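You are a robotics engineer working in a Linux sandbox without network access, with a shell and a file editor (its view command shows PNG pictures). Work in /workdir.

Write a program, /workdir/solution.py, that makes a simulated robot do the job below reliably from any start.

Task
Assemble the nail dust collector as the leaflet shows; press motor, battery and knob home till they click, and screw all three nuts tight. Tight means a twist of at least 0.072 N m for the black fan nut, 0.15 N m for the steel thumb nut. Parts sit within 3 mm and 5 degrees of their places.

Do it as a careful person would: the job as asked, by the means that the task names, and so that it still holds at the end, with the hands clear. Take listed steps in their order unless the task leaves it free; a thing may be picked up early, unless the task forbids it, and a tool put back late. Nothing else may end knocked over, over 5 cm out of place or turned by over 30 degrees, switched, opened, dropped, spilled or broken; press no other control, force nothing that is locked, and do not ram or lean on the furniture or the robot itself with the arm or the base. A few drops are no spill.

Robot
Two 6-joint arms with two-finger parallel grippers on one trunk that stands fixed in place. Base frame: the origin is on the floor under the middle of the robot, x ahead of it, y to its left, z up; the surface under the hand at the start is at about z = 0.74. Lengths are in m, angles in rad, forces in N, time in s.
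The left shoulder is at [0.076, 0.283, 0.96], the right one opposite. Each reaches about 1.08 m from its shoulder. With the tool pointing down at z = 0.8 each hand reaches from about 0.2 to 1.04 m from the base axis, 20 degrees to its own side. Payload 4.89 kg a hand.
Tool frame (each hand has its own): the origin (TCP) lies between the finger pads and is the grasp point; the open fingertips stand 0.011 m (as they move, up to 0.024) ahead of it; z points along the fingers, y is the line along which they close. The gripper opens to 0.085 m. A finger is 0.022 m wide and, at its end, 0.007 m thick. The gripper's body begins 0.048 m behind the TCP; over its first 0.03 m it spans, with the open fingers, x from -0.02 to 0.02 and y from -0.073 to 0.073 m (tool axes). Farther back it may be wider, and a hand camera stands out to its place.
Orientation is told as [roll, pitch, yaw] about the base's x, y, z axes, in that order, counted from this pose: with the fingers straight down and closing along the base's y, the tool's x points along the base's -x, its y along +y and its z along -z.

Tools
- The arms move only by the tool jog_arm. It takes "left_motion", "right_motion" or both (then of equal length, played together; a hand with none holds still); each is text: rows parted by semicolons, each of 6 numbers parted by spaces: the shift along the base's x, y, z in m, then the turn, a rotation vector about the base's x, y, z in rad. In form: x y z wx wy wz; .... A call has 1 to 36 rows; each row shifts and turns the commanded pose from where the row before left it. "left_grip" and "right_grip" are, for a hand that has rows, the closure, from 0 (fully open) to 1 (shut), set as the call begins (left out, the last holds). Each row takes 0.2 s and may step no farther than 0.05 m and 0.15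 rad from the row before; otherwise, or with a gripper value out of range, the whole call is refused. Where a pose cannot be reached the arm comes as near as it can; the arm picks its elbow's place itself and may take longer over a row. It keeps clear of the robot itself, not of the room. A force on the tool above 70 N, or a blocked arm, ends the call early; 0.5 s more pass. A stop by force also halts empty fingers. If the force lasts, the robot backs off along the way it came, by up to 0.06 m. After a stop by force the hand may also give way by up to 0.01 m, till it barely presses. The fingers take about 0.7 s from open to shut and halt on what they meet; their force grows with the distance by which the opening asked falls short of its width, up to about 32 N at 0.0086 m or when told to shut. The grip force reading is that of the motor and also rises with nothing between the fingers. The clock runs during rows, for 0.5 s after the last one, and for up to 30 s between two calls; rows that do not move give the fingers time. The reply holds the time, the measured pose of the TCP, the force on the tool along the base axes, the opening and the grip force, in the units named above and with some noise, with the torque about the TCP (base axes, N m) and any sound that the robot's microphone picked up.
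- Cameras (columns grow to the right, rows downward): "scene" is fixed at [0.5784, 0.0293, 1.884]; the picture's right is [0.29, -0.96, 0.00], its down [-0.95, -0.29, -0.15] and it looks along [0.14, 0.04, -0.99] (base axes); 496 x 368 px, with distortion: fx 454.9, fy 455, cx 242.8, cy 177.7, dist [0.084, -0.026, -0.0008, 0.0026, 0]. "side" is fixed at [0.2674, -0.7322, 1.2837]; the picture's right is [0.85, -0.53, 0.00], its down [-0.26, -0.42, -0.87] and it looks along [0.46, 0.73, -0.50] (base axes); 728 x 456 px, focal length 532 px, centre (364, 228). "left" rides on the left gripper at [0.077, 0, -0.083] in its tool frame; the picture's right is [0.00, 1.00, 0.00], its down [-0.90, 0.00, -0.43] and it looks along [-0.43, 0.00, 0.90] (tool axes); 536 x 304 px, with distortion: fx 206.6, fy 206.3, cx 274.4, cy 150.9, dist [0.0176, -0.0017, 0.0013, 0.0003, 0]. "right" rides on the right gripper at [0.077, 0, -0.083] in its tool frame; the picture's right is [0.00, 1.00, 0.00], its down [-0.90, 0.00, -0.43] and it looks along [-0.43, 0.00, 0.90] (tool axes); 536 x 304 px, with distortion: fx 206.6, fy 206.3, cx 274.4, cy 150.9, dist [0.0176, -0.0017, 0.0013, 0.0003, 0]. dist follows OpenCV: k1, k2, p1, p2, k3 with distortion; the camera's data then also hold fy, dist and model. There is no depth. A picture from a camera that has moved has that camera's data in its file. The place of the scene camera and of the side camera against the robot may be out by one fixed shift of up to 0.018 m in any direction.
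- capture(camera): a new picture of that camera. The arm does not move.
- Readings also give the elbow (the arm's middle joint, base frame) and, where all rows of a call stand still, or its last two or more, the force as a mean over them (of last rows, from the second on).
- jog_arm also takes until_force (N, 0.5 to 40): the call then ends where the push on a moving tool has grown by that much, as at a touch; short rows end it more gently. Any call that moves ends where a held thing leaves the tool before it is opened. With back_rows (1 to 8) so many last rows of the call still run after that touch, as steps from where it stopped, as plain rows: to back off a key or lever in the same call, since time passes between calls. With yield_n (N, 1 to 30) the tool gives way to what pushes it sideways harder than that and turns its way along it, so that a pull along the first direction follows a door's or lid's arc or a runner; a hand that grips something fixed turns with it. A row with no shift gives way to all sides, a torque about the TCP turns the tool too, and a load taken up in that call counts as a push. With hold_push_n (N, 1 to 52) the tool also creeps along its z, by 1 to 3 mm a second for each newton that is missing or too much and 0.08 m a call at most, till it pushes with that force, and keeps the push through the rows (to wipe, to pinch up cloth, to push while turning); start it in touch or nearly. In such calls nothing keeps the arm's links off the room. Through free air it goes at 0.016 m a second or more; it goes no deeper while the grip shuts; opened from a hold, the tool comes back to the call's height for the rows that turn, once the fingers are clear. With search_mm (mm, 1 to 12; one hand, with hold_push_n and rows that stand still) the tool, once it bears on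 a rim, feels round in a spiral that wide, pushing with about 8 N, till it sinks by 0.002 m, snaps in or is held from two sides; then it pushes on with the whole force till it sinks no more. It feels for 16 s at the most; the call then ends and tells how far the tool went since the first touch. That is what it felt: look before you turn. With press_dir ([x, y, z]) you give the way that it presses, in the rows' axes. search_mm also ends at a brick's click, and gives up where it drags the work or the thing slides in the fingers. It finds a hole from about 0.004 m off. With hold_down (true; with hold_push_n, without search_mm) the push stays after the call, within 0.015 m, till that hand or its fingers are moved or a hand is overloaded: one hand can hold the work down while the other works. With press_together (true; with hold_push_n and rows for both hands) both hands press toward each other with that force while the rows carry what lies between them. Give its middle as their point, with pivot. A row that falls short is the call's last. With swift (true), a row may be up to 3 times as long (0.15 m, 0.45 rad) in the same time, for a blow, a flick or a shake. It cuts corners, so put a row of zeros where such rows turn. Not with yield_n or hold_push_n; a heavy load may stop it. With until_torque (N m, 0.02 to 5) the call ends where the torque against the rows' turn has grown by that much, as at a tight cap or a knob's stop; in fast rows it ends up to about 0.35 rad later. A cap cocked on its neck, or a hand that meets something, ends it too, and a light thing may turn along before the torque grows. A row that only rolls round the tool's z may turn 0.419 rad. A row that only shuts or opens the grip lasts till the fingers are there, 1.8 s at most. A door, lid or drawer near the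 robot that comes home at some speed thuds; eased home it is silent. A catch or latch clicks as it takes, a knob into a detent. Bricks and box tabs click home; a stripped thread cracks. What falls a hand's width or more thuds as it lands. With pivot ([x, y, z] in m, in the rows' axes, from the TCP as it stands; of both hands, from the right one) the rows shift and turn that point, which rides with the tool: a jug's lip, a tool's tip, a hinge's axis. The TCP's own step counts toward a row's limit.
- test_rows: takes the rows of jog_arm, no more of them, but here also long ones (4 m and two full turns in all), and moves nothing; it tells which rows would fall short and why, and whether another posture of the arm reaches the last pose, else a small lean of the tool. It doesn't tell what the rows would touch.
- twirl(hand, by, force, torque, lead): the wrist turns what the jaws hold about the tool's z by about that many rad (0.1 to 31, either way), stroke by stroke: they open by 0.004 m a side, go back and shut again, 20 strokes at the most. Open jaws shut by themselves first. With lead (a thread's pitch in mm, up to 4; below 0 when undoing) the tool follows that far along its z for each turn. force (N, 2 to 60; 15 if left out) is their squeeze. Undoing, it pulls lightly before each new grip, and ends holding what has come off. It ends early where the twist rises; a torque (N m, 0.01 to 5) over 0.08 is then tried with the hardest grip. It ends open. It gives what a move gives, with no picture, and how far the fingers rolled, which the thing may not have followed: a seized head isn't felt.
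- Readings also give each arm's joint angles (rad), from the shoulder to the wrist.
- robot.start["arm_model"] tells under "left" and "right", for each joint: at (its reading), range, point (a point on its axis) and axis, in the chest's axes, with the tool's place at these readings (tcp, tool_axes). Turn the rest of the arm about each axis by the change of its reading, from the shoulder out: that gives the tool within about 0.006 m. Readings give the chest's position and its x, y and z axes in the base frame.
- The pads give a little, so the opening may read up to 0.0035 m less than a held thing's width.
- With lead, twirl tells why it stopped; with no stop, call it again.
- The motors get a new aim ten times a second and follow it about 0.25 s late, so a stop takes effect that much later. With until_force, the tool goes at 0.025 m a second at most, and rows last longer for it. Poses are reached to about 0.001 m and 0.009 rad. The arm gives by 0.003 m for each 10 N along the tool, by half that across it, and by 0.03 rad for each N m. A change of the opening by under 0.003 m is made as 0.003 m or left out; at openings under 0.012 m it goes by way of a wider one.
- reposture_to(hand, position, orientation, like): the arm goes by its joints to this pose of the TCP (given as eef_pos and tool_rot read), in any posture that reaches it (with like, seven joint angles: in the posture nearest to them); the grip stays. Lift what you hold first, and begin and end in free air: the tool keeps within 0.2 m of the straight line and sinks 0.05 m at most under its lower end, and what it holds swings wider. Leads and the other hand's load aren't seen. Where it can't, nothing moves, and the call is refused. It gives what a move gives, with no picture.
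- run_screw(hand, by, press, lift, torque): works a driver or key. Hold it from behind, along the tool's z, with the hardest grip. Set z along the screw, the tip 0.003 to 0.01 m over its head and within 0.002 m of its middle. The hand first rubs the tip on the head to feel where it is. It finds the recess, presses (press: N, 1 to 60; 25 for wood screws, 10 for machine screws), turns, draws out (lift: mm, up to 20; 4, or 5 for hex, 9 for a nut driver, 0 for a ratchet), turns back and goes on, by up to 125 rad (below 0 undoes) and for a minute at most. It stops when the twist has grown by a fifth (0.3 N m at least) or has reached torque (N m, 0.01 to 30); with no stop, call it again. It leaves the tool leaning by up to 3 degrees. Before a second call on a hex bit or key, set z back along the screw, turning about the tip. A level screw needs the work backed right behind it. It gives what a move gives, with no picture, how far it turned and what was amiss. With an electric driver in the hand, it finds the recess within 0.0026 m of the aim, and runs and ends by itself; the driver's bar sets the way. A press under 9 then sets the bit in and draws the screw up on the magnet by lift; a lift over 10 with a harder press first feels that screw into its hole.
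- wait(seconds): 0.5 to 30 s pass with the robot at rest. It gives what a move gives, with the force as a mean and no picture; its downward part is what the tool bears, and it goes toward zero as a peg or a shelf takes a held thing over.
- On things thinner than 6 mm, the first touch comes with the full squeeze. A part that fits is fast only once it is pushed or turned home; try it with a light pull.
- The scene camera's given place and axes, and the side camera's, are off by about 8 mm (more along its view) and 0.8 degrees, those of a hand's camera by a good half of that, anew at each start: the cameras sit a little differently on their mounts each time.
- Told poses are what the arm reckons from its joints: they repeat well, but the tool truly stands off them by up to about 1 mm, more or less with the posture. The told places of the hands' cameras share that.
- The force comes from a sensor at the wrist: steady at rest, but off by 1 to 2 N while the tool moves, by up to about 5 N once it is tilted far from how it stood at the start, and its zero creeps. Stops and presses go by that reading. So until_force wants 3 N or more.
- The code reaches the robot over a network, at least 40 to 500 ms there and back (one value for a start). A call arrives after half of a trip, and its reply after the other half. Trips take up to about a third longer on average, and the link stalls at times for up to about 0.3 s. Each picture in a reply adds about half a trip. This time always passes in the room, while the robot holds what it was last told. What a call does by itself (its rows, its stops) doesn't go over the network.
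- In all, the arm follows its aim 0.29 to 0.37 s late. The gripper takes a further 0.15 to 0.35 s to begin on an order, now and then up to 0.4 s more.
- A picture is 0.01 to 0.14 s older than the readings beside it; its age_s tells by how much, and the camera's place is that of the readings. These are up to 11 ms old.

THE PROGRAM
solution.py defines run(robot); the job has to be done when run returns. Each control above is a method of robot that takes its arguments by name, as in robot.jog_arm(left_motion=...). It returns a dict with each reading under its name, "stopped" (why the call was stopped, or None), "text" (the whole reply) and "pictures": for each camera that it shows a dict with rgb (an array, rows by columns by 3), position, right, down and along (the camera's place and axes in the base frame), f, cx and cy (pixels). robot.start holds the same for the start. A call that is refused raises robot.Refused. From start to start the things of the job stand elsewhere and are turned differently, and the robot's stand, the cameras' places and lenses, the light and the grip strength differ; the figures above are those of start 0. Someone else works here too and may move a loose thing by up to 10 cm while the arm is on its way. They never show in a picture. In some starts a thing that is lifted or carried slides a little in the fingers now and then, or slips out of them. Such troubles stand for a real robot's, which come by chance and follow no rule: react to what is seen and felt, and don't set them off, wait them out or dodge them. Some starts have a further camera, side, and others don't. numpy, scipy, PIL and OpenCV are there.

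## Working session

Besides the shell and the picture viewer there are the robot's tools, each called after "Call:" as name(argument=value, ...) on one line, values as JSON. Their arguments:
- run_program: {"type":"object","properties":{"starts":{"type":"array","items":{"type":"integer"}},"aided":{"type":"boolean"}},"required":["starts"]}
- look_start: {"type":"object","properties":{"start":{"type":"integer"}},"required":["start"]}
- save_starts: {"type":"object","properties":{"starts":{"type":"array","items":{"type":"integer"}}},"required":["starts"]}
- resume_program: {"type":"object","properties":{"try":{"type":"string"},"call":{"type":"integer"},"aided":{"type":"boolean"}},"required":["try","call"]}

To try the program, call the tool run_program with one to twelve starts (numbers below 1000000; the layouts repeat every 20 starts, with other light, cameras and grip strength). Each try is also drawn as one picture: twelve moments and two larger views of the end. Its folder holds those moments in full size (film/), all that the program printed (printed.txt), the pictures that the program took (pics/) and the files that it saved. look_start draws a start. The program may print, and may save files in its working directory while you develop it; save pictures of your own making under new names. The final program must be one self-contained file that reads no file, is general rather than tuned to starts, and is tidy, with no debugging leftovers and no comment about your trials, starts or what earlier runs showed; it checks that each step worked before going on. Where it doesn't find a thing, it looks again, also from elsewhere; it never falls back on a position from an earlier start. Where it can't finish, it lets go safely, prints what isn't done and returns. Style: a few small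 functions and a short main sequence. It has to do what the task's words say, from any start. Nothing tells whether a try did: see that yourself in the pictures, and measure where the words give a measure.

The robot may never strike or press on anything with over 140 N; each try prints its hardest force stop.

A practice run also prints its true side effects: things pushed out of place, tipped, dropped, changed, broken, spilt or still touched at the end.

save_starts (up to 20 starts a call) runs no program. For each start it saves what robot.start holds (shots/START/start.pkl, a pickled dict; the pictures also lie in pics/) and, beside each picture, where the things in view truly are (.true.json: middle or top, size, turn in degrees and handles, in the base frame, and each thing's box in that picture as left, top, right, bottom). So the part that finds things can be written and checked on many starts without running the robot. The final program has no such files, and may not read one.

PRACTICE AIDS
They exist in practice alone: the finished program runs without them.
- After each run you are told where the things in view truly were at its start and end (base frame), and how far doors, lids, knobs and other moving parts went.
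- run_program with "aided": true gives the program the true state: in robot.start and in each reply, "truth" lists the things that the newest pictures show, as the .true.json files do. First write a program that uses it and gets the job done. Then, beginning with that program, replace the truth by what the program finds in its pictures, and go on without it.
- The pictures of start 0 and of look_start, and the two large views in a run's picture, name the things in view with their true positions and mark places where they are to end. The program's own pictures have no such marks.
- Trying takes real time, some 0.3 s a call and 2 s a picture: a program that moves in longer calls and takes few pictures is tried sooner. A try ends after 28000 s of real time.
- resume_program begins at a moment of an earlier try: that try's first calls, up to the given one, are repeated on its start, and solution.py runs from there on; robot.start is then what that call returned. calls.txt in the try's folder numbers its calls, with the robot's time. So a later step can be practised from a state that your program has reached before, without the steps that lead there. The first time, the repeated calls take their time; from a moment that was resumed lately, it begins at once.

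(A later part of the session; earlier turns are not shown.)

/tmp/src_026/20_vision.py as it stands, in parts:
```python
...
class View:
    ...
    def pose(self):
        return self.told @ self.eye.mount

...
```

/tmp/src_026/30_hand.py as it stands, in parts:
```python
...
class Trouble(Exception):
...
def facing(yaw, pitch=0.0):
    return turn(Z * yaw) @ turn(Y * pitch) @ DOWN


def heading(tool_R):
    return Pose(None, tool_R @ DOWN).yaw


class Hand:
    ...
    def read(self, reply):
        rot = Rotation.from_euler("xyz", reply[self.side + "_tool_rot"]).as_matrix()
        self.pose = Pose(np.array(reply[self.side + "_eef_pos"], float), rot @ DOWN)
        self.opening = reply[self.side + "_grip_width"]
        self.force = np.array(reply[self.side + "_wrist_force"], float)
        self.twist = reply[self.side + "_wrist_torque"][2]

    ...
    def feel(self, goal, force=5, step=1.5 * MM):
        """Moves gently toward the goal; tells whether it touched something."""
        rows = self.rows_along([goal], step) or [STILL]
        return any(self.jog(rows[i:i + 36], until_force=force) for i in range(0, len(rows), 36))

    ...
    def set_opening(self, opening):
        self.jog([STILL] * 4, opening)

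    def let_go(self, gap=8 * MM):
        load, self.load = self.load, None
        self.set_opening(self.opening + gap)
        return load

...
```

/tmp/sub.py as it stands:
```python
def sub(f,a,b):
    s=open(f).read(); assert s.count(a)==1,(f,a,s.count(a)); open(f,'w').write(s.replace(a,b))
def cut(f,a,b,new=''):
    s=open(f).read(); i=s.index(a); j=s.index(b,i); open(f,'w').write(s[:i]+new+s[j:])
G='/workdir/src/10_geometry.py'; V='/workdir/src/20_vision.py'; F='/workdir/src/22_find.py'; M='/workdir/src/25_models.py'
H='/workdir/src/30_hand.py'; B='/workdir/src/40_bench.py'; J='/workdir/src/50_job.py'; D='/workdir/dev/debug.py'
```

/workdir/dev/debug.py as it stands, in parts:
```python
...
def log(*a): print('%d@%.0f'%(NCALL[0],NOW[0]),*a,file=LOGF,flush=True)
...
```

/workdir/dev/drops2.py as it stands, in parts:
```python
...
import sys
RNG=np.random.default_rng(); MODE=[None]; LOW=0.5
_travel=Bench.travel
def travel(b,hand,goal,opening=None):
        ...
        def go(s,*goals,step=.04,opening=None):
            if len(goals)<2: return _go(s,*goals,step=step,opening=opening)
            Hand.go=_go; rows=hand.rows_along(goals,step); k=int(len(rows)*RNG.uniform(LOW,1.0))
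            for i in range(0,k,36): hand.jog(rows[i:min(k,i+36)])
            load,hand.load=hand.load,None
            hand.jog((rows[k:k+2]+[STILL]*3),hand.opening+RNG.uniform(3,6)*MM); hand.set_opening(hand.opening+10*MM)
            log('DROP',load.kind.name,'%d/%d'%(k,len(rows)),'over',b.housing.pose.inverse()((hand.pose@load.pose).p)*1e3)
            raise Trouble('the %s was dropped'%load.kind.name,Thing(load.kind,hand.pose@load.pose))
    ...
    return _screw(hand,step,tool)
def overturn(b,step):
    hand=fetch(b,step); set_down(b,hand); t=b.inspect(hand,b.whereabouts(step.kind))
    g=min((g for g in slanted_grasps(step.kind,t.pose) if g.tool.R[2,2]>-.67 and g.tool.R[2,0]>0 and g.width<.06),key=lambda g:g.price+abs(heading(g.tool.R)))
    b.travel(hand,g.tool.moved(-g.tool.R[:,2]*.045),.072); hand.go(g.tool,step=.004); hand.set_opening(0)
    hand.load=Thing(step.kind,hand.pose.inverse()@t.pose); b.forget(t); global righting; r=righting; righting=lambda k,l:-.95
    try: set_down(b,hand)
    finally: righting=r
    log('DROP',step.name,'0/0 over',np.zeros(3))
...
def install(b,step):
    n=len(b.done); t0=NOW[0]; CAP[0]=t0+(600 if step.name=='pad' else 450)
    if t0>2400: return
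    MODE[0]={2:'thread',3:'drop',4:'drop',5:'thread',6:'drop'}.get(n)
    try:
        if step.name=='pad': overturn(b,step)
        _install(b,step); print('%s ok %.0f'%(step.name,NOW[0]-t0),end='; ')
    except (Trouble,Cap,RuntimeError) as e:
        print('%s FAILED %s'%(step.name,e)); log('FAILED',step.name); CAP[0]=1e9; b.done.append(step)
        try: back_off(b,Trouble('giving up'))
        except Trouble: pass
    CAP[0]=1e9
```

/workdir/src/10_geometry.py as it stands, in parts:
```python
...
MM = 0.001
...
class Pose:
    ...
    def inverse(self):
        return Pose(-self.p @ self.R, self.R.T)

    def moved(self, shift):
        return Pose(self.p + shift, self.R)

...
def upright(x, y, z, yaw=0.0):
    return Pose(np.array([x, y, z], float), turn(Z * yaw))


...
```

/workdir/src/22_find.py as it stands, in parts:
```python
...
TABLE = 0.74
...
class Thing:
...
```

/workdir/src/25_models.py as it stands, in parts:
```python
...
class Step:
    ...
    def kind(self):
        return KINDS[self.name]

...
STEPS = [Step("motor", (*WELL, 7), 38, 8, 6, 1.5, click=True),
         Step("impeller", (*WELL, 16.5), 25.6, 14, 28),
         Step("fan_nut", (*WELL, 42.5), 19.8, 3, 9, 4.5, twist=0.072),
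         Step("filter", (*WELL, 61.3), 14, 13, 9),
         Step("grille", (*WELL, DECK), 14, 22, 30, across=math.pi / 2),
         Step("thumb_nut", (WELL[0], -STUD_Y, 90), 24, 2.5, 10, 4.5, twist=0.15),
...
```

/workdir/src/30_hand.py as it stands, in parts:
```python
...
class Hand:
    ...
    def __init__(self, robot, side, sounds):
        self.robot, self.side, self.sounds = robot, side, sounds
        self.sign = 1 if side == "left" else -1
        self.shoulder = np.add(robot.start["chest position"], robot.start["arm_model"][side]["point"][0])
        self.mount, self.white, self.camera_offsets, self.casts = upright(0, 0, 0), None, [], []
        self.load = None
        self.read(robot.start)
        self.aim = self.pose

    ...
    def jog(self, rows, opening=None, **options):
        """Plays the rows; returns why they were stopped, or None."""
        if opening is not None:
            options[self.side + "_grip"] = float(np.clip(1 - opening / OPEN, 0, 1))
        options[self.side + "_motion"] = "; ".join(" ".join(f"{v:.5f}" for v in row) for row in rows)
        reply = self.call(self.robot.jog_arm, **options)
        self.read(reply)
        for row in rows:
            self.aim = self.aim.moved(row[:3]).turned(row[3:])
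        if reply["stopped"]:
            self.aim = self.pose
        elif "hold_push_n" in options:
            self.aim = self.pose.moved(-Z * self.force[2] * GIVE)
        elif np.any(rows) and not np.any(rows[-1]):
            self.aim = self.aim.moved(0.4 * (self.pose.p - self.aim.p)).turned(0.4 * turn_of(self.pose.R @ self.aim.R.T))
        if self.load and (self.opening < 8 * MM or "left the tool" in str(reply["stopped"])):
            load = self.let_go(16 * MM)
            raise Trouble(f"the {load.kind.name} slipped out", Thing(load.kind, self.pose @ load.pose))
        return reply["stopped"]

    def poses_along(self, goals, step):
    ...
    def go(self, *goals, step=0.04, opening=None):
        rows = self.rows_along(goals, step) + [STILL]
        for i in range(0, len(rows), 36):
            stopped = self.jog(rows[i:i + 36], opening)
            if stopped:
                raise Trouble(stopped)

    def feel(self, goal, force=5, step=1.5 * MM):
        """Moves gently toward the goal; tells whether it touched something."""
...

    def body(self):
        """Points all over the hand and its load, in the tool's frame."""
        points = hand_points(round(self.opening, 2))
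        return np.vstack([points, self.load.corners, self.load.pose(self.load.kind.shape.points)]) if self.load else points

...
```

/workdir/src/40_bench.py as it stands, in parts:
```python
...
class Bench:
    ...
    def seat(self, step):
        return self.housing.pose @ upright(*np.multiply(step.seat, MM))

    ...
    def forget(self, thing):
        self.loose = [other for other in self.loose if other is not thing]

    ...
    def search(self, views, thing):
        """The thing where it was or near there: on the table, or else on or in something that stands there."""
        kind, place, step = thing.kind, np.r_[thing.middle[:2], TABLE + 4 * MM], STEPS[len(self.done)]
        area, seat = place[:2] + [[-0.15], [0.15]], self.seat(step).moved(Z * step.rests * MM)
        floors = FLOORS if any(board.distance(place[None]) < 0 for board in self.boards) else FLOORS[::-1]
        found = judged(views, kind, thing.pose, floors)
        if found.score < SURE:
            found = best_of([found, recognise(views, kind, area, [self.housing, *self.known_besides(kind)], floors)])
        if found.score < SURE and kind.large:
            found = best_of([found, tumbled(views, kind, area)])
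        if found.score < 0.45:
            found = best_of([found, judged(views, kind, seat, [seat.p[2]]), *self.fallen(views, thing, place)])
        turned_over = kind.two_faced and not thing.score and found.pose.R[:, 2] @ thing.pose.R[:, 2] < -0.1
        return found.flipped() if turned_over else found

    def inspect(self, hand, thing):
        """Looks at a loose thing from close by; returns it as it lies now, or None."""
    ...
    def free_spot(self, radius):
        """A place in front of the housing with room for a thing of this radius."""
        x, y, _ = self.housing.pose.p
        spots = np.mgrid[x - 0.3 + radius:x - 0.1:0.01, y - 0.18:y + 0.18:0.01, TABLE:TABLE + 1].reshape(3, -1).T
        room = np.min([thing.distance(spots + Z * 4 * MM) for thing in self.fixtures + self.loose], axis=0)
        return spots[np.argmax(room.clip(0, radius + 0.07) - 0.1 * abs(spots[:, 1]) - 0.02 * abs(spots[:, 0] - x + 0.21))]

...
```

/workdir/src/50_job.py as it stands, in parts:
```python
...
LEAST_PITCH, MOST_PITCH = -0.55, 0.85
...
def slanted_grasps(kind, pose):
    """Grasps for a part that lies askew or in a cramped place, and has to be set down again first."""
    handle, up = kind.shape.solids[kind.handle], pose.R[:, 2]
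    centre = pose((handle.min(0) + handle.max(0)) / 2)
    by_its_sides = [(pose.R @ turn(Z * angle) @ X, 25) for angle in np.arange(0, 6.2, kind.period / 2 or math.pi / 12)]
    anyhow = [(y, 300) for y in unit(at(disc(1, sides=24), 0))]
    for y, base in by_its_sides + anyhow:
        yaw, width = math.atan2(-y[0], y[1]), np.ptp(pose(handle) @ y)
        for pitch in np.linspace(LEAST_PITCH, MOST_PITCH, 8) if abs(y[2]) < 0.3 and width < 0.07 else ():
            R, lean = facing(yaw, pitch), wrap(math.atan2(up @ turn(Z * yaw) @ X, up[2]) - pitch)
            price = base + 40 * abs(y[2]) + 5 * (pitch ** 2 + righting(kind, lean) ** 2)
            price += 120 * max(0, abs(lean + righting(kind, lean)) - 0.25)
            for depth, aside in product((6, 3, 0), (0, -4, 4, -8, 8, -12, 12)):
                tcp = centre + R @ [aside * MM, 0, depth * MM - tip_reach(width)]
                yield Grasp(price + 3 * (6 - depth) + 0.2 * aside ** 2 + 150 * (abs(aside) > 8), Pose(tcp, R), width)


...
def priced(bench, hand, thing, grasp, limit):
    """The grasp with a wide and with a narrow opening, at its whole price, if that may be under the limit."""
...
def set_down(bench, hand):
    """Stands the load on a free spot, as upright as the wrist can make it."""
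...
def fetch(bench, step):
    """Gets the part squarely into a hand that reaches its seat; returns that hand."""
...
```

```bash
cd /workdir; for a in "96 9" "97 9" "100 9" "102 9"; do set -- $a; echo "== $a"; W=150 ./stp 027_start$1 $2 | grep -v "free_spot\|inspect\|^ \|feel{6.*ff 0 $\|refit_housing -> True\|set_down" | head -30; done; grep -c . runs/027_start96/log.txt; tail -30 runs/027_start96/log.txt | head -14 | cut -c1-250
```

```text
== 96 9
697@1531 install =========== knob
713@1562 search -> knob [575.9 188.3 748. ] y2.8 t0.0 s0.60 v143
713@1562 best_grasp -> price 2 sq 1 wall 207 str 453 [575.9 188.3 776.7] head 0.05 tilt 0.00 w26 o42 room {'board': 6.6} v143
720@1576 take -> w 25.7 held [ 0.4 0. -29.1] y0.0 t0.0 v144
724@1587 check_load v145 was 0.29 slid 0.42 dz 0.9 free 0.71 d [-1.8 -0.2 2.6] t4.6
727@1595 l feel{5} [571.7 -93.2 840.2] yaw 0.00 F [-0.4 0.2 1.1] T [-2. -9. -2.] w 25.7 ff 37 r13 touch
727@1595 lower -> 1.1 at [ 0.1 -0.1] v145
727@1595 bring_in -> goal [571.6 -93.1 839.1] off [ 0.1 -0.1 1.1] v145
728@1598 l {push 30} [572.6 -93.3 833.4] yaw 0.00 F [-4.6 5.6 28.5] T [ 8. -3. -4.] w 25.7 ff 37 HEARD snap 
729@1601 l {push 4} [572.7 -93.3 833.5] yaw 0.00 F [1.3 0.9 3.6] T [-14. -14. -6.] w 25.7 ff 37 
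== 97 9
799@1598 install =========== knob
815@1629 search -> knob [830.9 458.6 748. ] y161.8 t0.0 s0.65 v161
815@1629 best_grasp -> price 2 sq 1 wall 28 str 663 [830.9 458.6 776.7] head -0.06 tilt 0.00 w26 o42 room {'board': 6.6} v161
822@1642 take -> w 26.0 held [ -0.3 0. -28.6] y165.0 t0.0 v162
826@1652 check_load v163 was 0.46 slid 0.50 dz 0.6 free 0.71 d [-1.5 -0.1 2.1] t4.3
829@1658 l feel{5} [774.5 -52.4 848. ] yaw 0.00 F [-0.8 -0.7 1.3] T [ 9. -7. -2.] w 26.0 ff 39 r8 touch
829@1658 lower -> 9.4 at [-0.5 -0.2] v163
830@1661 l {push 12, 'search_mm': 4} [774.1 -52.3 840.1] yaw 0.00 F [-1. -0.4 2.6] T [11. -6. -1.] w 26.0 ff 39 r10 it sank and bears again, or is hel
830@1661 bring_in -> goal [775. -52.2 838.6] off [-0.9 -0.1 1.5] v163
831@1664 l {push 30} [773.9 -52.4 838.9] yaw 0.00 F [-8.1 3.8 30.1] T [18. 12. 0.] w 26.0 ff 40 HEARD snap 
832@1667 l {push 4} [774. -52.3 838.9] yaw 0.00 F [-1.4 0.1 3.5] T [ -9. -10. 2.] w 26.0 ff 40 
== 100 9
667@1328 install =========== pad
683@1358 search -> pad [451.8 6.1 768.7] y-115.9 t178.1 s0.69 v133
693@1390 search -> pad [451.8 5.8 769.4] y-162.3 t179.1 s0.69 v136
693@1390 best_grasp -> price 169 sq 0 wall 438 str 633 [462.3 6.2 764.2] head 0.02 tilt 0.85 w55 o72 room {} v136
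700@1402 take -> w 56.0 held [-11. -0. -4.6] y90.0 t130.8 v137
703@1410 l feel{4} [496.3 5. 798.1] yaw -0.00 F [ 2.9 1.3 -0.2] T [-11. 17. -16.] w 56.0 ff 39 r12 touch
717@1432 search -> pad [577. 4.1 768.6] y-154.6 t179.2 s0.70 v140
727@1461 search -> pad [576.5 4.4 769.3] y-154.3 t178.7 s0.69 v143
727@1461 best_grasp -> price 211 sq 0 wall 428 str 458 [569.4 5. 766.6] head -0.04 tilt 0.55 w55 o72 room {} v143
734@1474 take -> w 56.0 held [ 6.9 -0. -1.8] y90.0 t149.1 v144
738@1484 l feel{4} [517.8 4.9 798.4] yaw -0.00 F [-0.5 -1.2 -0.4] T [ 7. -1. -16.] w 56.0 ff 40 r11 touch
752@1506 search -> pad [457.6 5.6 769. ] y57.2 t178.2 s0.70 v147
762@1539 search -> pad [457.7 5.4 769.4] y8.8 t179.2 s0.68 v150
762@1539 best_grasp -> price 169 sq 0 wall 445 str 642 [468.2 5.4 764.1] head -0.01 tilt 0.85 w55 o71 room {} v150
769@1551 take -> w 56.0 held [-11.7 -0. -3.9] y-90.0 t130.8 v151
772@1559 l feel{4} [496.7 5.4 798.5] yaw -0.01 F [ 2.8 1.4 -0.7] T [ -6. 13. -15.] w 56.0 ff 40 r12 touch
786@1581 search -> pad [574.8 4.9 769.3] y-71.3 t179.4 s0.69 v154
796@1609 search -> pad [574.7 4.6 769. ] y35.6 t178.5 s0.71 v157
796@1609 best_grasp -> price 211 sq 0 wall 432 str 460 [567.7 5. 766.4] head 0.00 tilt 0.55 w56 o72 room {} v157
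803@1622 take -> w 56.0 held [ 7. -0. -1.1] y-90.0 t149.2 v158
807@1632 l feel{4} [517.5 5.1 798.3] yaw -0.00 F [-1.1 -1.3 0.6] T [ 8. -11. -18.] w 56.0 ff 39 r11 touch
821@1654 search -> pad [458.9 5.6 768.8] y68.6 t178.0 s0.70 v161
831@1686 search -> pad [459. 5.5 769.7] y52.3 t179.2 s0.68 v164
831@1686 best_grasp -> price 170 sq 0 wall 442 str 641 [469.5 5.7 764.4] head -0.00 tilt 0.85 w56 o72 room {} v164
838@1698 take -> w 56.0 held [-10.8 -0. -5.6] y-90.0 t131.0 v165
841@1707 l feel{4} [495.7 5.4 798.6] yaw -0.00 F [ 2.9 0.5 -1.3] T [ 0. 9. -8.] w 56.0 ff 39 r13 touch
855@1729 search -> pad [574.7 5.2 769.4] y-38.6 t179.5 s0.69 v168
865@1758 search -> pad [575.1 5.3 769.1] y20.4 t179.0 s0.69 v171
865@1758 best_grasp -> price 211 sq 0 wall 429 str 458 [568. 5.6 766.5] head -0.02 tilt 0.55 w55 o71 room {} v171
872@1770 take -> w 56.0 held [ 7.2 -0. -1.6] y-90.0 t149.0 v172
== 102 9
919@1791 install =========== pad
930@1807 search -> pad [ 256.6 -100.1 768.8] y-106.3 t178.3 s0.59 v222
940@1836 search -> pad [ 256.1 -100.7 769.5] y143.4 t179.2 s0.58 v225
940@1836 best_grasp -> price 168 sq 0 wall 618 str 416 [ 266.7 -100.7 764.2] head -0.01 tilt 0.85 w56 o72 room {} v225
947@1864 take -> w 56.0 held [-10.7 -0. -4.9] y90.0 t130.6 v226
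950@1872 r feel{4} [ 298.4 -100.7 812.8] yaw -0.00 F [-1.4 1.5 0.4] T [-15. 3. -13.] w 56.0 ff 38 
964@1892 search -> pad [ 400.3 -113.6 748.4] y-96.0 t15.9 s0.45 v229
974@1918 search -> pad [ 400.9 -115.9 768.7] y-114.3 t178.2 s0.60 v232
974@1918 best_grasp -> price 203 sq 0 wall 638 str 475 [ 405.9 -116.9 767.7] head -0.10 tilt 0.65 w56 o72 room {} v232
981@1945 take -> w 56.0 held [-5.2 0. -2.4] y90.0 t143.0 v233
984@1953 r feel{4} [ 299. -101.9 809.2] yaw -0.01 F [-1.8 1.2 0.8] T [-16. 3. -9.] w 56.0 ff 40 
998@1974 search -> pad [ 293.7 -102.1 788.4] y89.1 t90.2 s0.50 v236
998@1974 best_grasp -> price 30 sq 0 wall 620 str 462 [ 318.5 -102.3 797.5] head -0.01 tilt 0.85 w56 o72 room {} v236
1005@2000 take -> w 56.0 held [ -9.3 0. -24.6] y89.7 t41.5 v237
1008@2008 r feel{4} [ 302.2 -101.5 778.1] yaw 0.00 F [-1.7 0.9 1.6] T [ -6. -21. 0.] w 56.0 ff 39 r10 touch
1022@2028 search -> pad [ 319.3 -102. 740. ] y90.4 t0.0 s0.62 v240
1022@2028 best_grasp -> price 0 sq 1 wall 619 str 293 [ 319.3 -102. 769.7] head 0.01 tilt 0.00 w56 o72 room {} v240
1029@2052 take -> w 56.0 held [ 0. 0. -30.] y90.0 t0.0 v241
1033@2059 check_load v242 was 0.27 slid 0.37 dz -1.0 free 0.42 d [-0.4 0.5 -0.4] t1.1
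1036@2065 r feel{5} [607.2 -69.6 840.4] yaw 0.37 F [0.8 0.1 0.6] T [-7. 9. 6.] w 56.0 ff 40 r7 touch
1036@2065 lower -> 0.4 at [0. 0.4] v242
1036@2065 bring_in -> goal [607.2 -70. 840. ] off [0. 0.4 0.4] v242
1042@2073 check_place -> [-0.7 0.1 2.7] y0.2 t0.6 m0.46 v244
231
657@1434 refit_housing -> True [633.1 -26.4 740. ] y-94.8 t0.0 ['0.56', '0.75'] v131 cpu1
667@1453 search -> pad [ 694.1 -402.6  748. ] y52.3 t0.0 s0.58 v134 cpu16
667@1453 inspect -> right pad [ 694.1 -402.6  748. ] y52.3 t0.0 s0.58 v134 cpu16
667@1453 best_grasp -> price 1 sq 1 wall 915 str 523 [ 694.1 -402.6  777.7] head -0.66 tilt 0.00 w56 o72 room {} v134 cpu0
672@1478     r {'until_force': 6} [ 694.6 -403.1  778. ] yaw -0.66 F [-0.7 -1.1  1.2] T [20. -7.  3.] w 72.4 ff 0  
674@1482 take -> w 55.9 held [ -0.6   0.  -30.3] y90.0 t0.0 v135 cpu0
674@1482 set_down right
674@1482 free_spot -> [424.2   3.6 740. ] v135 cpu0
678@1496     r {'until_force': 4} [424.6   2.4 770.2] yaw -0.00 F [ 0.6 -1.2  1.1] T [23.  3.  4.] w 55.9 ff 36  r12 touch
692@1520 search -> pad [423.7   2.  740. ] y89.8 t0.0 s0.79 v138 cpu0
692@1520 inspect -> right pad [423.7   2.  740. ] y89.8 t0.0 s0.79 v138 cpu0
695@1527     r {} [469.4   3.6 808.8] yaw 0.02 F [-0.9 -2.4  2.1] T [ 34. -12. -22.] w 72.1 ff 0  r5 the force on the tool passed its limit at 76 N (the readings are from after the stop); the commanded pose i
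695@1527 TROUBLE stopped in row 5 (right hand): the force on the tool passed its limit at 76 N (the readings are from after the stop); the commanded pose is now the measured one
695@1527 FAILED pad
```

```bash
cd /workdir; cat > /tmp/ed.py <<'E'
exec(open('/tmp/sub.py').read())
sub(H,"""            load = self.let_go(16 * MM)
            raise Trouble(f"the {load.kind.name} slipped out", Thing(load.kind, self.pose @ load.pose))
        return reply["stopped"]
""","""            raise self.give_up_load("slipped out")
        return reply["stopped"]
""")
sub(H,"""            if stopped:
                raise Trouble(stopped)
""","""            if stopped:
                self.snags += 1
                raise self.give_up_load("is caught on something") if self.load and self.snags > 1 else Trouble(stopped)
""")
sub(H,"""        self.load = None
        self.read(robot.start)""","""        self.load, self.snags = None, 0
        self.read(robot.start)""")
sub(H,"""    def body(self):""","""    def give_up_load(self, why):
        load = self.let_go(16 * MM)
        return Trouble(f"the {load.kind.name} {why}", Thing(load.kind, self.pose @ load.pose))

    def body(self):""")
sub(B,"""        turned_over = kind.two_faced""","""        if step.twist and math.dist(found.middle, seat(kind.shape.middle)) < 6 * MM:    # it stands on its thread
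            return replace(found, pose=upright(*seat.p[:2], found.pose.p[2]))
        turned_over = kind.two_faced""")
sub(J,"""        for pitch in np.linspace(LEAST_PITCH, MOST_PITCH, 8) if abs(y[2]) < 0.3 and width < 0.07 else ():""",
"""        for pitch in pitches if abs(y[2]) < 0.3 and width < 0.07 else ():""")
sub(J,"""    for y, base in by_its_sides + anyhow:
""","""    pitches = LEAST_PITCH + 0.2 * np.arange(9 if kind.large else 8)
    for y, base in by_its_sides + anyhow:
""")
E
python3 /tmp/ed.py; grep -n "def upright" -A2 src/10_geometry.py; cat > dev/drops3.py <<'E'


# ================= development: short trial of the pad's righting and of a nut left on its thread
def overturn(b,step):
    hand=fetch(b,step); load=hand.load; spot=b.free_spot(.1); R=facing(RNG.choice([-1.3,1.3,-.9,.9]),-.0)
    b.travel(hand,Pose(spot+Z*.04,R)); hand.feel(hand.aim.moved(-Z*.015),force=4); hand.let_go(16*MM); hand.go(hand.aim.moved(Z*.05))
    b.loose.append(Thing(load.kind,Pose(spot,np.eye(3)))); t=b.inspect(hand,b.loose[-1])
    global righting; r=righting; righting=lambda k,l:-.9
    gs=[g for g in slanted_grasps(step.kind,t.pose) if g.tool.R[2,2]>-.67 and g.tool.R[2,0]>0 and g.width<.06 and g.price<280+200]
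    g=min((q for g in gs[::3] for q in priced(b,hand,t,replace(g,price=0),900)),key=lambda g:g.price); log('flip price',g.price)
    b.travel(hand,g.tool.moved(-g.tool.R[:,2]*.045),.072); hand.go(g.tool,step=.004); hand.set_opening(0)
    hand.load=Thing(step.kind,hand.pose.inverse()@t.pose); b.forget(t)
    lean=np.arccos(-g.tool.R[2,2]); righting=lambda k,l:lean-1.42
    try: set_down(b,hand)
    finally: righting=r
    b.loose[-1]=replace(b.loose[-1]); log('DROP',step.name,'0/0 over',np.zeros(3))
def overturn(b,step):
    hand=fetch(b,step); spot=b.free_spot(.1)
    b.travel(hand,Pose(spot+Z*.12,facing(RNG.uniform(-1.3,1.3),0))); yaw=heading(hand.aim.R)
    for _ in range(3):
        hand.go(Pose(spot+Z*.04,facing(yaw))); hand.feel(hand.aim.moved(-Z*.015),force=4); break
    load=hand.let_go(16*MM); P=hand.pose@load.pose; hand.go(hand.aim.moved(Z*.05))
    t=Thing(load.kind,upright(*P.p[:2],TABLE,P.yaw)); b.loose.append(t)
    gs=[g for g in slanted_grasps(step.kind,t.pose) if g.tool.R[2,2]>-.67 and g.tool.R[2,0]>0 and g.width<.06]
    g=min((q for g in gs for q in priced(b,hand,t,replace(g,price=g.price/20),900)),key=lambda g:g.price); log('flip price',g.price)
    b.travel(hand,g.tool.moved(-g.tool.R[:,2]*.045),.072); hand.go(g.tool,step=.004); hand.set_opening(0)
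    hand.load=Thing(step.kind,hand.pose.inverse()@t.pose); b.forget(t)
    global righting; r=righting; righting=lambda k,l:-.9
    try: set_down(b,hand)
    finally: righting=r
    log('DROP',step.name,'0/0 over',np.zeros(3))
del STEPS[3:8]; del STEPS[4:]
_i2=install
def install(b,step):
    if step.name=='pad': _screw_off[0]=1
    _i2(b,step)
_screw_off=[0]
E
python3 - <<'E'
s=open('/workdir/dev/drops3.py').read()
i=s.index('def overturn'); j=s.index('def overturn',i+5)
s=s[:i]+s[j:]; s=s[:s.index('_i2=install')]
open('/workdir/dev/drops3.py','w').write(s)
s=open('/workdir/dev/drops2.py').read().replace("MODE[0]={2:'thread',3:'drop',4:'drop',5:'thread',6:'drop'}.get(n)","MODE[0]=MODES.get(n)").replace("RNG=np.random.default_rng(); MODE","MODES={2:'thread',3:'drop',4:'drop',5:'thread',6:'drop'}; RNG=np.random.default_rng(); MODE")
open('/workdir/dev/drops2.py','w').write(s)
E
echo "MODES={2:'thread'}" >> dev/drops3.py; ./mk dev/debug.py dev/drops2.py dev/drops3.py
```

```text
63:def upright(x, y, z, yaw=0.0):
64-    return Pose(np.array([x, y, z], float), turn(Z * yaw))
65-
```

Call:
run_program(starts=[95,99,100,101,104,97], aided=true)

```text
start 95: the program ran to its end; ended at 572 s after 297 calls; force stops 0; side effects: none; picture: runs/028_start95/film.png
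truly, at the start (base frame, m): dust collector housing middle [0.671, 0.006, 0.79], turned -78.0 degrees; fan impeller middle [0.718, 0.208, 0.761], turned 85.0 degrees; pleated filter middle [0.794, 0.392, 0.76], turned -50.0 degrees; copper grille middle [0.713, -0.25, 0.764], turned -90.0 degrees; wrist pad middle [0.813, -0.419, 0.759], turned -12.0 degrees; fan motor middle [0.6, 0.228, 0.77], turned -74.0 degrees; black fan nut middle [0.648, 0.434, 0.75], turned 88.0 degrees; steel thumb nut middle [0.563, -0.438, 0.752], turned 172.0 degrees; steel thumb nut middle [0.59, -0.27, 0.754], turned -37.0 degrees; battery pack middle [0.511, -0.349, 0.766], turned 122.0 degrees; speed knob middle [0.818, 0.273, 0.748], turned 123.0 degrees; left dust collector parts board middle [0.673, 0.282, 0.744], turned -90.0 degrees; right dust collector parts board middle [0.673, -0.302, 0.744], turned -90.0 degrees
truly, at the end (base frame, m): dust collector housing middle [0.67, 0.006, 0.79], turned -77.0 degrees; fan impeller middle [0.661, 0.047, 0.769], turned 102.0 degrees; pleated filter middle [0.794, 0.392, 0.76], turned -50.0 degrees; copper grille middle [0.713, -0.249, 0.764], turned -90.0 degrees; wrist pad middle [0.483, -0.086, 0.754], turned -148.0 degrees; fan motor middle [0.661, 0.047, 0.77], turned -77.0 degrees; black fan nut middle [0.661, 0.047, 0.789], turned -105.0 degrees; steel thumb nut middle [0.563, -0.438, 0.752], turned 172.0 degrees; steel thumb nut middle [0.59, -0.27, 0.754], turned -37.0 degrees; battery pack middle [0.511, -0.349, 0.766], turned 122.0 degrees; speed knob middle [0.818, 0.273, 0.748], turned 123.0 degrees; right dust collector parts board middle [0.673, -0.302, 0.744], turned -90.0 degrees; left dust collector parts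 board middle [0.673, 0.282, 0.744], turned -90.0 degrees
motor ok 84; impeller ok 51; fan_nut [10, 11, 12]; fan_nut ok 262; 290@561 the pad slipped out; pad FAILED the pad slipped out
290@561 giving up; END 67 views 228 MB

start 99: the program ran to its end; ended at 602 s after 281 calls; force stops 0; side effects: none; picture: runs/028_start99/film.png
truly, at the start (base frame, m): dust collector housing middle [0.669, -0.013, 0.79], turned -91.0 degrees; fan impeller middle [0.675, 0.191, 0.761], turned -92.0 degrees; pleated filter middle [0.761, 0.337, 0.759], turned 85.0 degrees; copper grille middle [0.663, -0.25, 0.764], turned -90.0 degrees; wrist pad middle [0.755, -0.397, 0.762], turned -146.0 degrees; fan motor middle [0.543, 0.334, 0.77], turned -92.0 degrees; black fan nut middle [0.588, 0.378, 0.755], turned -166.0 degrees; steel thumb nut middle [0.503, -0.438, 0.752], turned 146.0 degrees; steel thumb nut middle [0.444, -0.248, 0.747], turned -30.0 degrees; battery pack middle [0.527, -0.363, 0.77], turned -56.0 degrees; speed knob middle [0.594, 0.228, 0.756], turned -172.0 degrees; left dust collector parts board middle [0.616, 0.261, 0.744], turned -92.0 degrees; right dust collector parts board middle [0.623, -0.302, 0.744], turned -90.0 degrees; dust collector leaflet middle [0.878, 0.035, 0.873], turned -89.0 degrees
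truly, at the end (base frame, m): dust collector housing middle [0.669, -0.013, 0.79], turned -91.0 degrees; fan impeller middle [0.669, 0.029, 0.769], turned -91.0 degrees; pleated filter middle [0.761, 0.337, 0.759], turned 85.0 degrees; copper grille middle [0.663, -0.25, 0.764], turned -90.0 degrees; wrist pad middle [0.463, -0.002, 0.754], turned -92.0 degrees; fan motor middle [0.669, 0.029, 0.77], turned -90.0 degrees; black fan nut middle [0.669, 0.029, 0.789], turned -54.0 degrees; steel thumb nut middle [0.503, -0.438, 0.752], turned 146.0 degrees; steel thumb nut middle [0.444, -0.248, 0.747], turned -30.0 degrees; battery pack middle [0.527, -0.363, 0.77], turned -56.0 degrees; speed knob middle [0.597, 0.212, 0.756], turned -172.0 degrees; right dust collector parts board middle [0.623, -0.302, 0.744], turned -90.0 degrees; left dust collector parts board middle [0.616, 0.261, 0.744], turned -92.0 degrees
motor ok 82; impeller ok 64; fan_nut [12, 15, 15]; fan_nut ok 226; 274@588 the pad slipped out; pad FAILED the pad slipped out
274@588 giving up; END 61 views 237 MB

start 100: the program ran to its end; ended at 906 s after 441 calls; force stops 0; side effects: none; picture: runs/028_start100/film.png
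truly, at the start (base frame, m): dust collector housing middle [0.727, 0.034, 0.79], turned -105.0 degrees; fan impeller middle [0.785, 0.264, 0.761], turned -90.0 degrees; pleated filter middle [0.863, 0.455, 0.759], turned -129.0 degrees; copper grille middle [0.763, -0.2, 0.764], turned -90.0 degrees; wrist pad middle [0.79, -0.347, 0.762], turned 149.0 degrees; fan motor middle [0.644, 0.354, 0.77], turned 28.0 degrees; black fan nut middle [0.713, 0.406, 0.755], turned 28.0 degrees; steel thumb nut middle [0.647, -0.262, 0.754], turned 31.0 degrees; steel thumb nut middle [0.606, -0.31, 0.754], turned -17.0 degrees; battery pack middle [0.578, -0.382, 0.767], turned -11.0 degrees; speed knob middle [0.649, 0.229, 0.756], turned 165.0 degrees; left dust collector parts board middle [0.723, 0.332, 0.744], turned -90.0 degrees; right dust collector parts board middle [0.723, -0.252, 0.744], turned -90.0 degrees
truly, at the end (base frame, m): dust collector housing middle [0.727, 0.034, 0.79], turned -104.0 degrees; fan impeller middle [0.738, 0.075, 0.769], turned -106.0 degrees; pleated filter middle [0.863, 0.455, 0.759], turned -129.0 degrees; copper grille middle [0.763, -0.2, 0.764], turned -90.0 degrees; wrist pad middle [0.732, -0.042, 0.825], turned 75.0 degrees; fan motor middle [0.738, 0.075, 0.77], turned -15.0 degrees; black fan nut middle [0.738, 0.075, 0.789], turned 143.0 degrees; steel thumb nut middle [0.647, -0.262, 0.754], turned 31.0 degrees; steel thumb nut middle [0.606, -0.31, 0.754], turned -17.0 degrees; battery pack middle [0.578, -0.382, 0.767], turned -11.0 degrees; speed knob middle [0.649, 0.229, 0.756], turned 165.0 degrees; left dust collector parts board middle [0.723, 0.332, 0.744], turned -90.0 degrees; right dust collector parts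 board middle [0.723, -0.252, 0.744], turned -90.0 degrees
motor ok 80; impeller ok 55; fan_nut [11, 11, 15]; fan_nut ok 216; 299@617 the pad can't be reached: the fingers met something; pad ok 444; END 97 views 253 MB

start 101: the program ran to its end; ended at 1151 s after 547 calls; force stops 0; side effects: none; picture: runs/028_start101/film.png
truly, at the start (base frame, m): dust collector housing middle [0.771, 0.029, 0.79], turned -104.0 degrees; fan impeller middle [0.835, 0.264, 0.761], turned -90.0 degrees; pleated filter middle [0.912, 0.441, 0.759], turned 62.0 degrees; copper grille middle [0.813, -0.2, 0.764], turned -90.0 degrees; wrist pad middle [0.753, -0.342, 0.762], turned -79.0 degrees; fan motor middle [0.713, 0.443, 0.77], turned -23.0 degrees; black fan nut middle [0.756, 0.315, 0.755], turned -56.0 degrees; steel thumb nut middle [0.651, -0.169, 0.754], turned -78.0 degrees; steel thumb nut middle [0.498, -0.356, 0.747], turned 173.0 degrees; battery pack middle [0.625, -0.282, 0.767], turned 10.0 degrees; speed knob middle [0.731, 0.382, 0.756], turned -144.0 degrees; left dust collector parts board middle [0.773, 0.332, 0.744], turned -90.0 degrees; right dust collector parts board middle [0.773, -0.252, 0.744], turned -90.0 degrees
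truly, at the end (base frame, m): dust collector housing middle [0.775, 0.044, 0.79], turned -102.0 degrees; fan impeller middle [0.784, 0.085, 0.769], turned -103.0 degrees; pleated filter middle [0.912, 0.441, 0.759], turned 62.0 degrees; copper grille middle [0.801, -0.179, 0.764], turned -131.0 degrees; wrist pad middle [0.596, 0.0, 0.754], turned -89.0 degrees; fan motor middle [0.783, 0.085, 0.77], turned -12.0 degrees; black fan nut middle [0.783, 0.085, 0.789], turned 111.0 degrees; steel thumb nut middle [0.651, -0.169, 0.754], turned -78.0 degrees; steel thumb nut middle [0.498, -0.356, 0.747], turned 173.0 degrees; battery pack middle [0.615, -0.282, 0.766], turned 17.0 degrees; speed knob middle [0.746, 0.332, 0.756], turned -131.0 degrees; left dust collector parts board middle [0.773, 0.332, 0.744], turned -90.0 degrees
motor ok 84; impeller ok 53; 140@256 the fan_nut can't be reached: the fingers met something; 160@292 the fan_nut can't be reached: the fingers met something; fan_nut [10, 11, 12]; fan_nut ok 292; pad FAILED 
543@1127 giving up; END 121 views 240 MB

start 104: the program ran to its end; ended at 1400 s after 600 calls; force stops 0; side effects: none; picture: runs/028_start104/film.png
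truly, at the start (base frame, m): dust collector housing middle [0.599, -0.005, 0.79], turned -89.0 degrees; fan impeller middle [0.685, 0.214, 0.761], turned -90.0 degrees; pleated filter middle [0.762, 0.371, 0.759], turned -139.0 degrees; copper grille middle [0.663, -0.25, 0.764], turned -90.0 degrees; wrist pad middle [0.642, -0.419, 0.762], turned 161.0 degrees; fan motor middle [0.54, 0.375, 0.77], turned 83.0 degrees; black fan nut middle [0.589, 0.222, 0.755], turned -21.0 degrees; steel thumb nut middle [0.532, -0.329, 0.754], turned -50.0 degrees; steel thumb nut middle [0.439, -0.29, 0.747], turned 0.0 degrees; battery pack middle [0.538, -0.22, 0.77], turned 10.0 degrees; speed knob middle [0.614, 0.341, 0.756], turned 13.0 degrees; left dust collector parts board middle [0.623, 0.282, 0.744], turned -90.0 degrees; right dust collector parts board middle [0.623, -0.302, 0.744], turned -90.0 degrees; dust collector leaflet middle [0.876, -0.025, 0.873], turned -90.0 degrees
truly, at the end (base frame, m): dust collector housing middle [0.597, -0.006, 0.79], turned -88.0 degrees; fan impeller middle [0.596, 0.036, 0.769], turned -90.0 degrees; pleated filter middle [0.762, 0.371, 0.759], turned -139.0 degrees; copper grille middle [0.668, -0.24, 0.764], turned -94.0 degrees; wrist pad middle [0.457, 0.004, 0.754], turned -91.0 degrees; fan motor middle [0.596, 0.036, 0.77], turned 91.0 degrees; black fan nut middle [0.596, 0.036, 0.789], turned 94.0 degrees; steel thumb nut middle [0.532, -0.329, 0.754], turned -50.0 degrees; steel thumb nut middle [0.439, -0.29, 0.747], turned 0.0 degrees; battery pack middle [0.535, -0.158, 0.768], turned -42.0 degrees; speed knob middle [0.614, 0.341, 0.756], turned 13.0 degrees; right dust collector parts board middle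 [0.623, -0.302, 0.744], turned -90.0 degrees; left dust collector parts board middle [0.623, 0.282, 0.744], turned -90.0 degrees
84@191 the motor slipped out; motor ok 161; impeller ok 64; fan_nut [12, 13, 13]; fan_nut ok 430; pad FAILED 
595@1389 giving up; END 114 views 231 MB

start 97: the program ran to its end; ended at 1162 s after 569 calls; force stops 0; side effects: none; picture: runs/028_start97/film.png
truly, at the start (base frame, m): dust collector housing middle [0.861, 0.029, 0.79], turned -81.0 degrees; fan impeller middle [0.918, 0.241, 0.761], turned 26.0 degrees; pleated filter middle [0.937, 0.414, 0.76], turned 77.0 degrees; copper grille middle [0.913, -0.2, 0.764], turned -90.0 degrees; wrist pad middle [0.927, -0.361, 0.762], turned 56.0 degrees; fan motor middle [0.798, 0.402, 0.77], turned -90.0 degrees; black fan nut middle [0.793, 0.332, 0.755], turned -90.0 degrees; steel thumb nut middle [0.796, -0.276, 0.754], turned 132.0 degrees; steel thumb nut middle [0.679, -0.413, 0.747], turned -56.0 degrees; battery pack middle [0.685, -0.271, 0.762], turned -2.0 degrees; speed knob middle [0.831, 0.459, 0.756], turned 140.0 degrees; left dust collector parts board middle [0.873, 0.332, 0.744], turned -90.0 degrees
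truly, at the end (base frame, m): dust collector housing middle [0.832, 0.029, 0.79], turned -80.0 degrees; fan impeller middle [0.825, 0.07, 0.769], turned 53.0 degrees; pleated filter middle [0.937, 0.414, 0.76], turned 77.0 degrees; copper grille middle [0.915, -0.196, 0.764], turned -92.0 degrees; wrist pad middle [0.675, -0.001, 0.754], turned 90.0 degrees; fan motor middle [0.825, 0.071, 0.77], turned -81.0 degrees; black fan nut middle [0.825, 0.071, 0.789], turned 52.0 degrees; steel thumb nut middle [0.796, -0.276, 0.754], turned 132.0 degrees; steel thumb nut middle [0.679, -0.413, 0.747], turned -56.0 degrees; battery pack middle [0.685, -0.271, 0.762], turned -2.0 degrees; speed knob middle [0.831, 0.459, 0.756], turned 140.0 degrees
motor ok 59; impeller ok 56; 156@290 the fan_nut slipped out; fan_nut [12, 14, 14]; fan_nut ok 283; pad FAILED 
559@1141 giving up; END 121 views 236 MB
```

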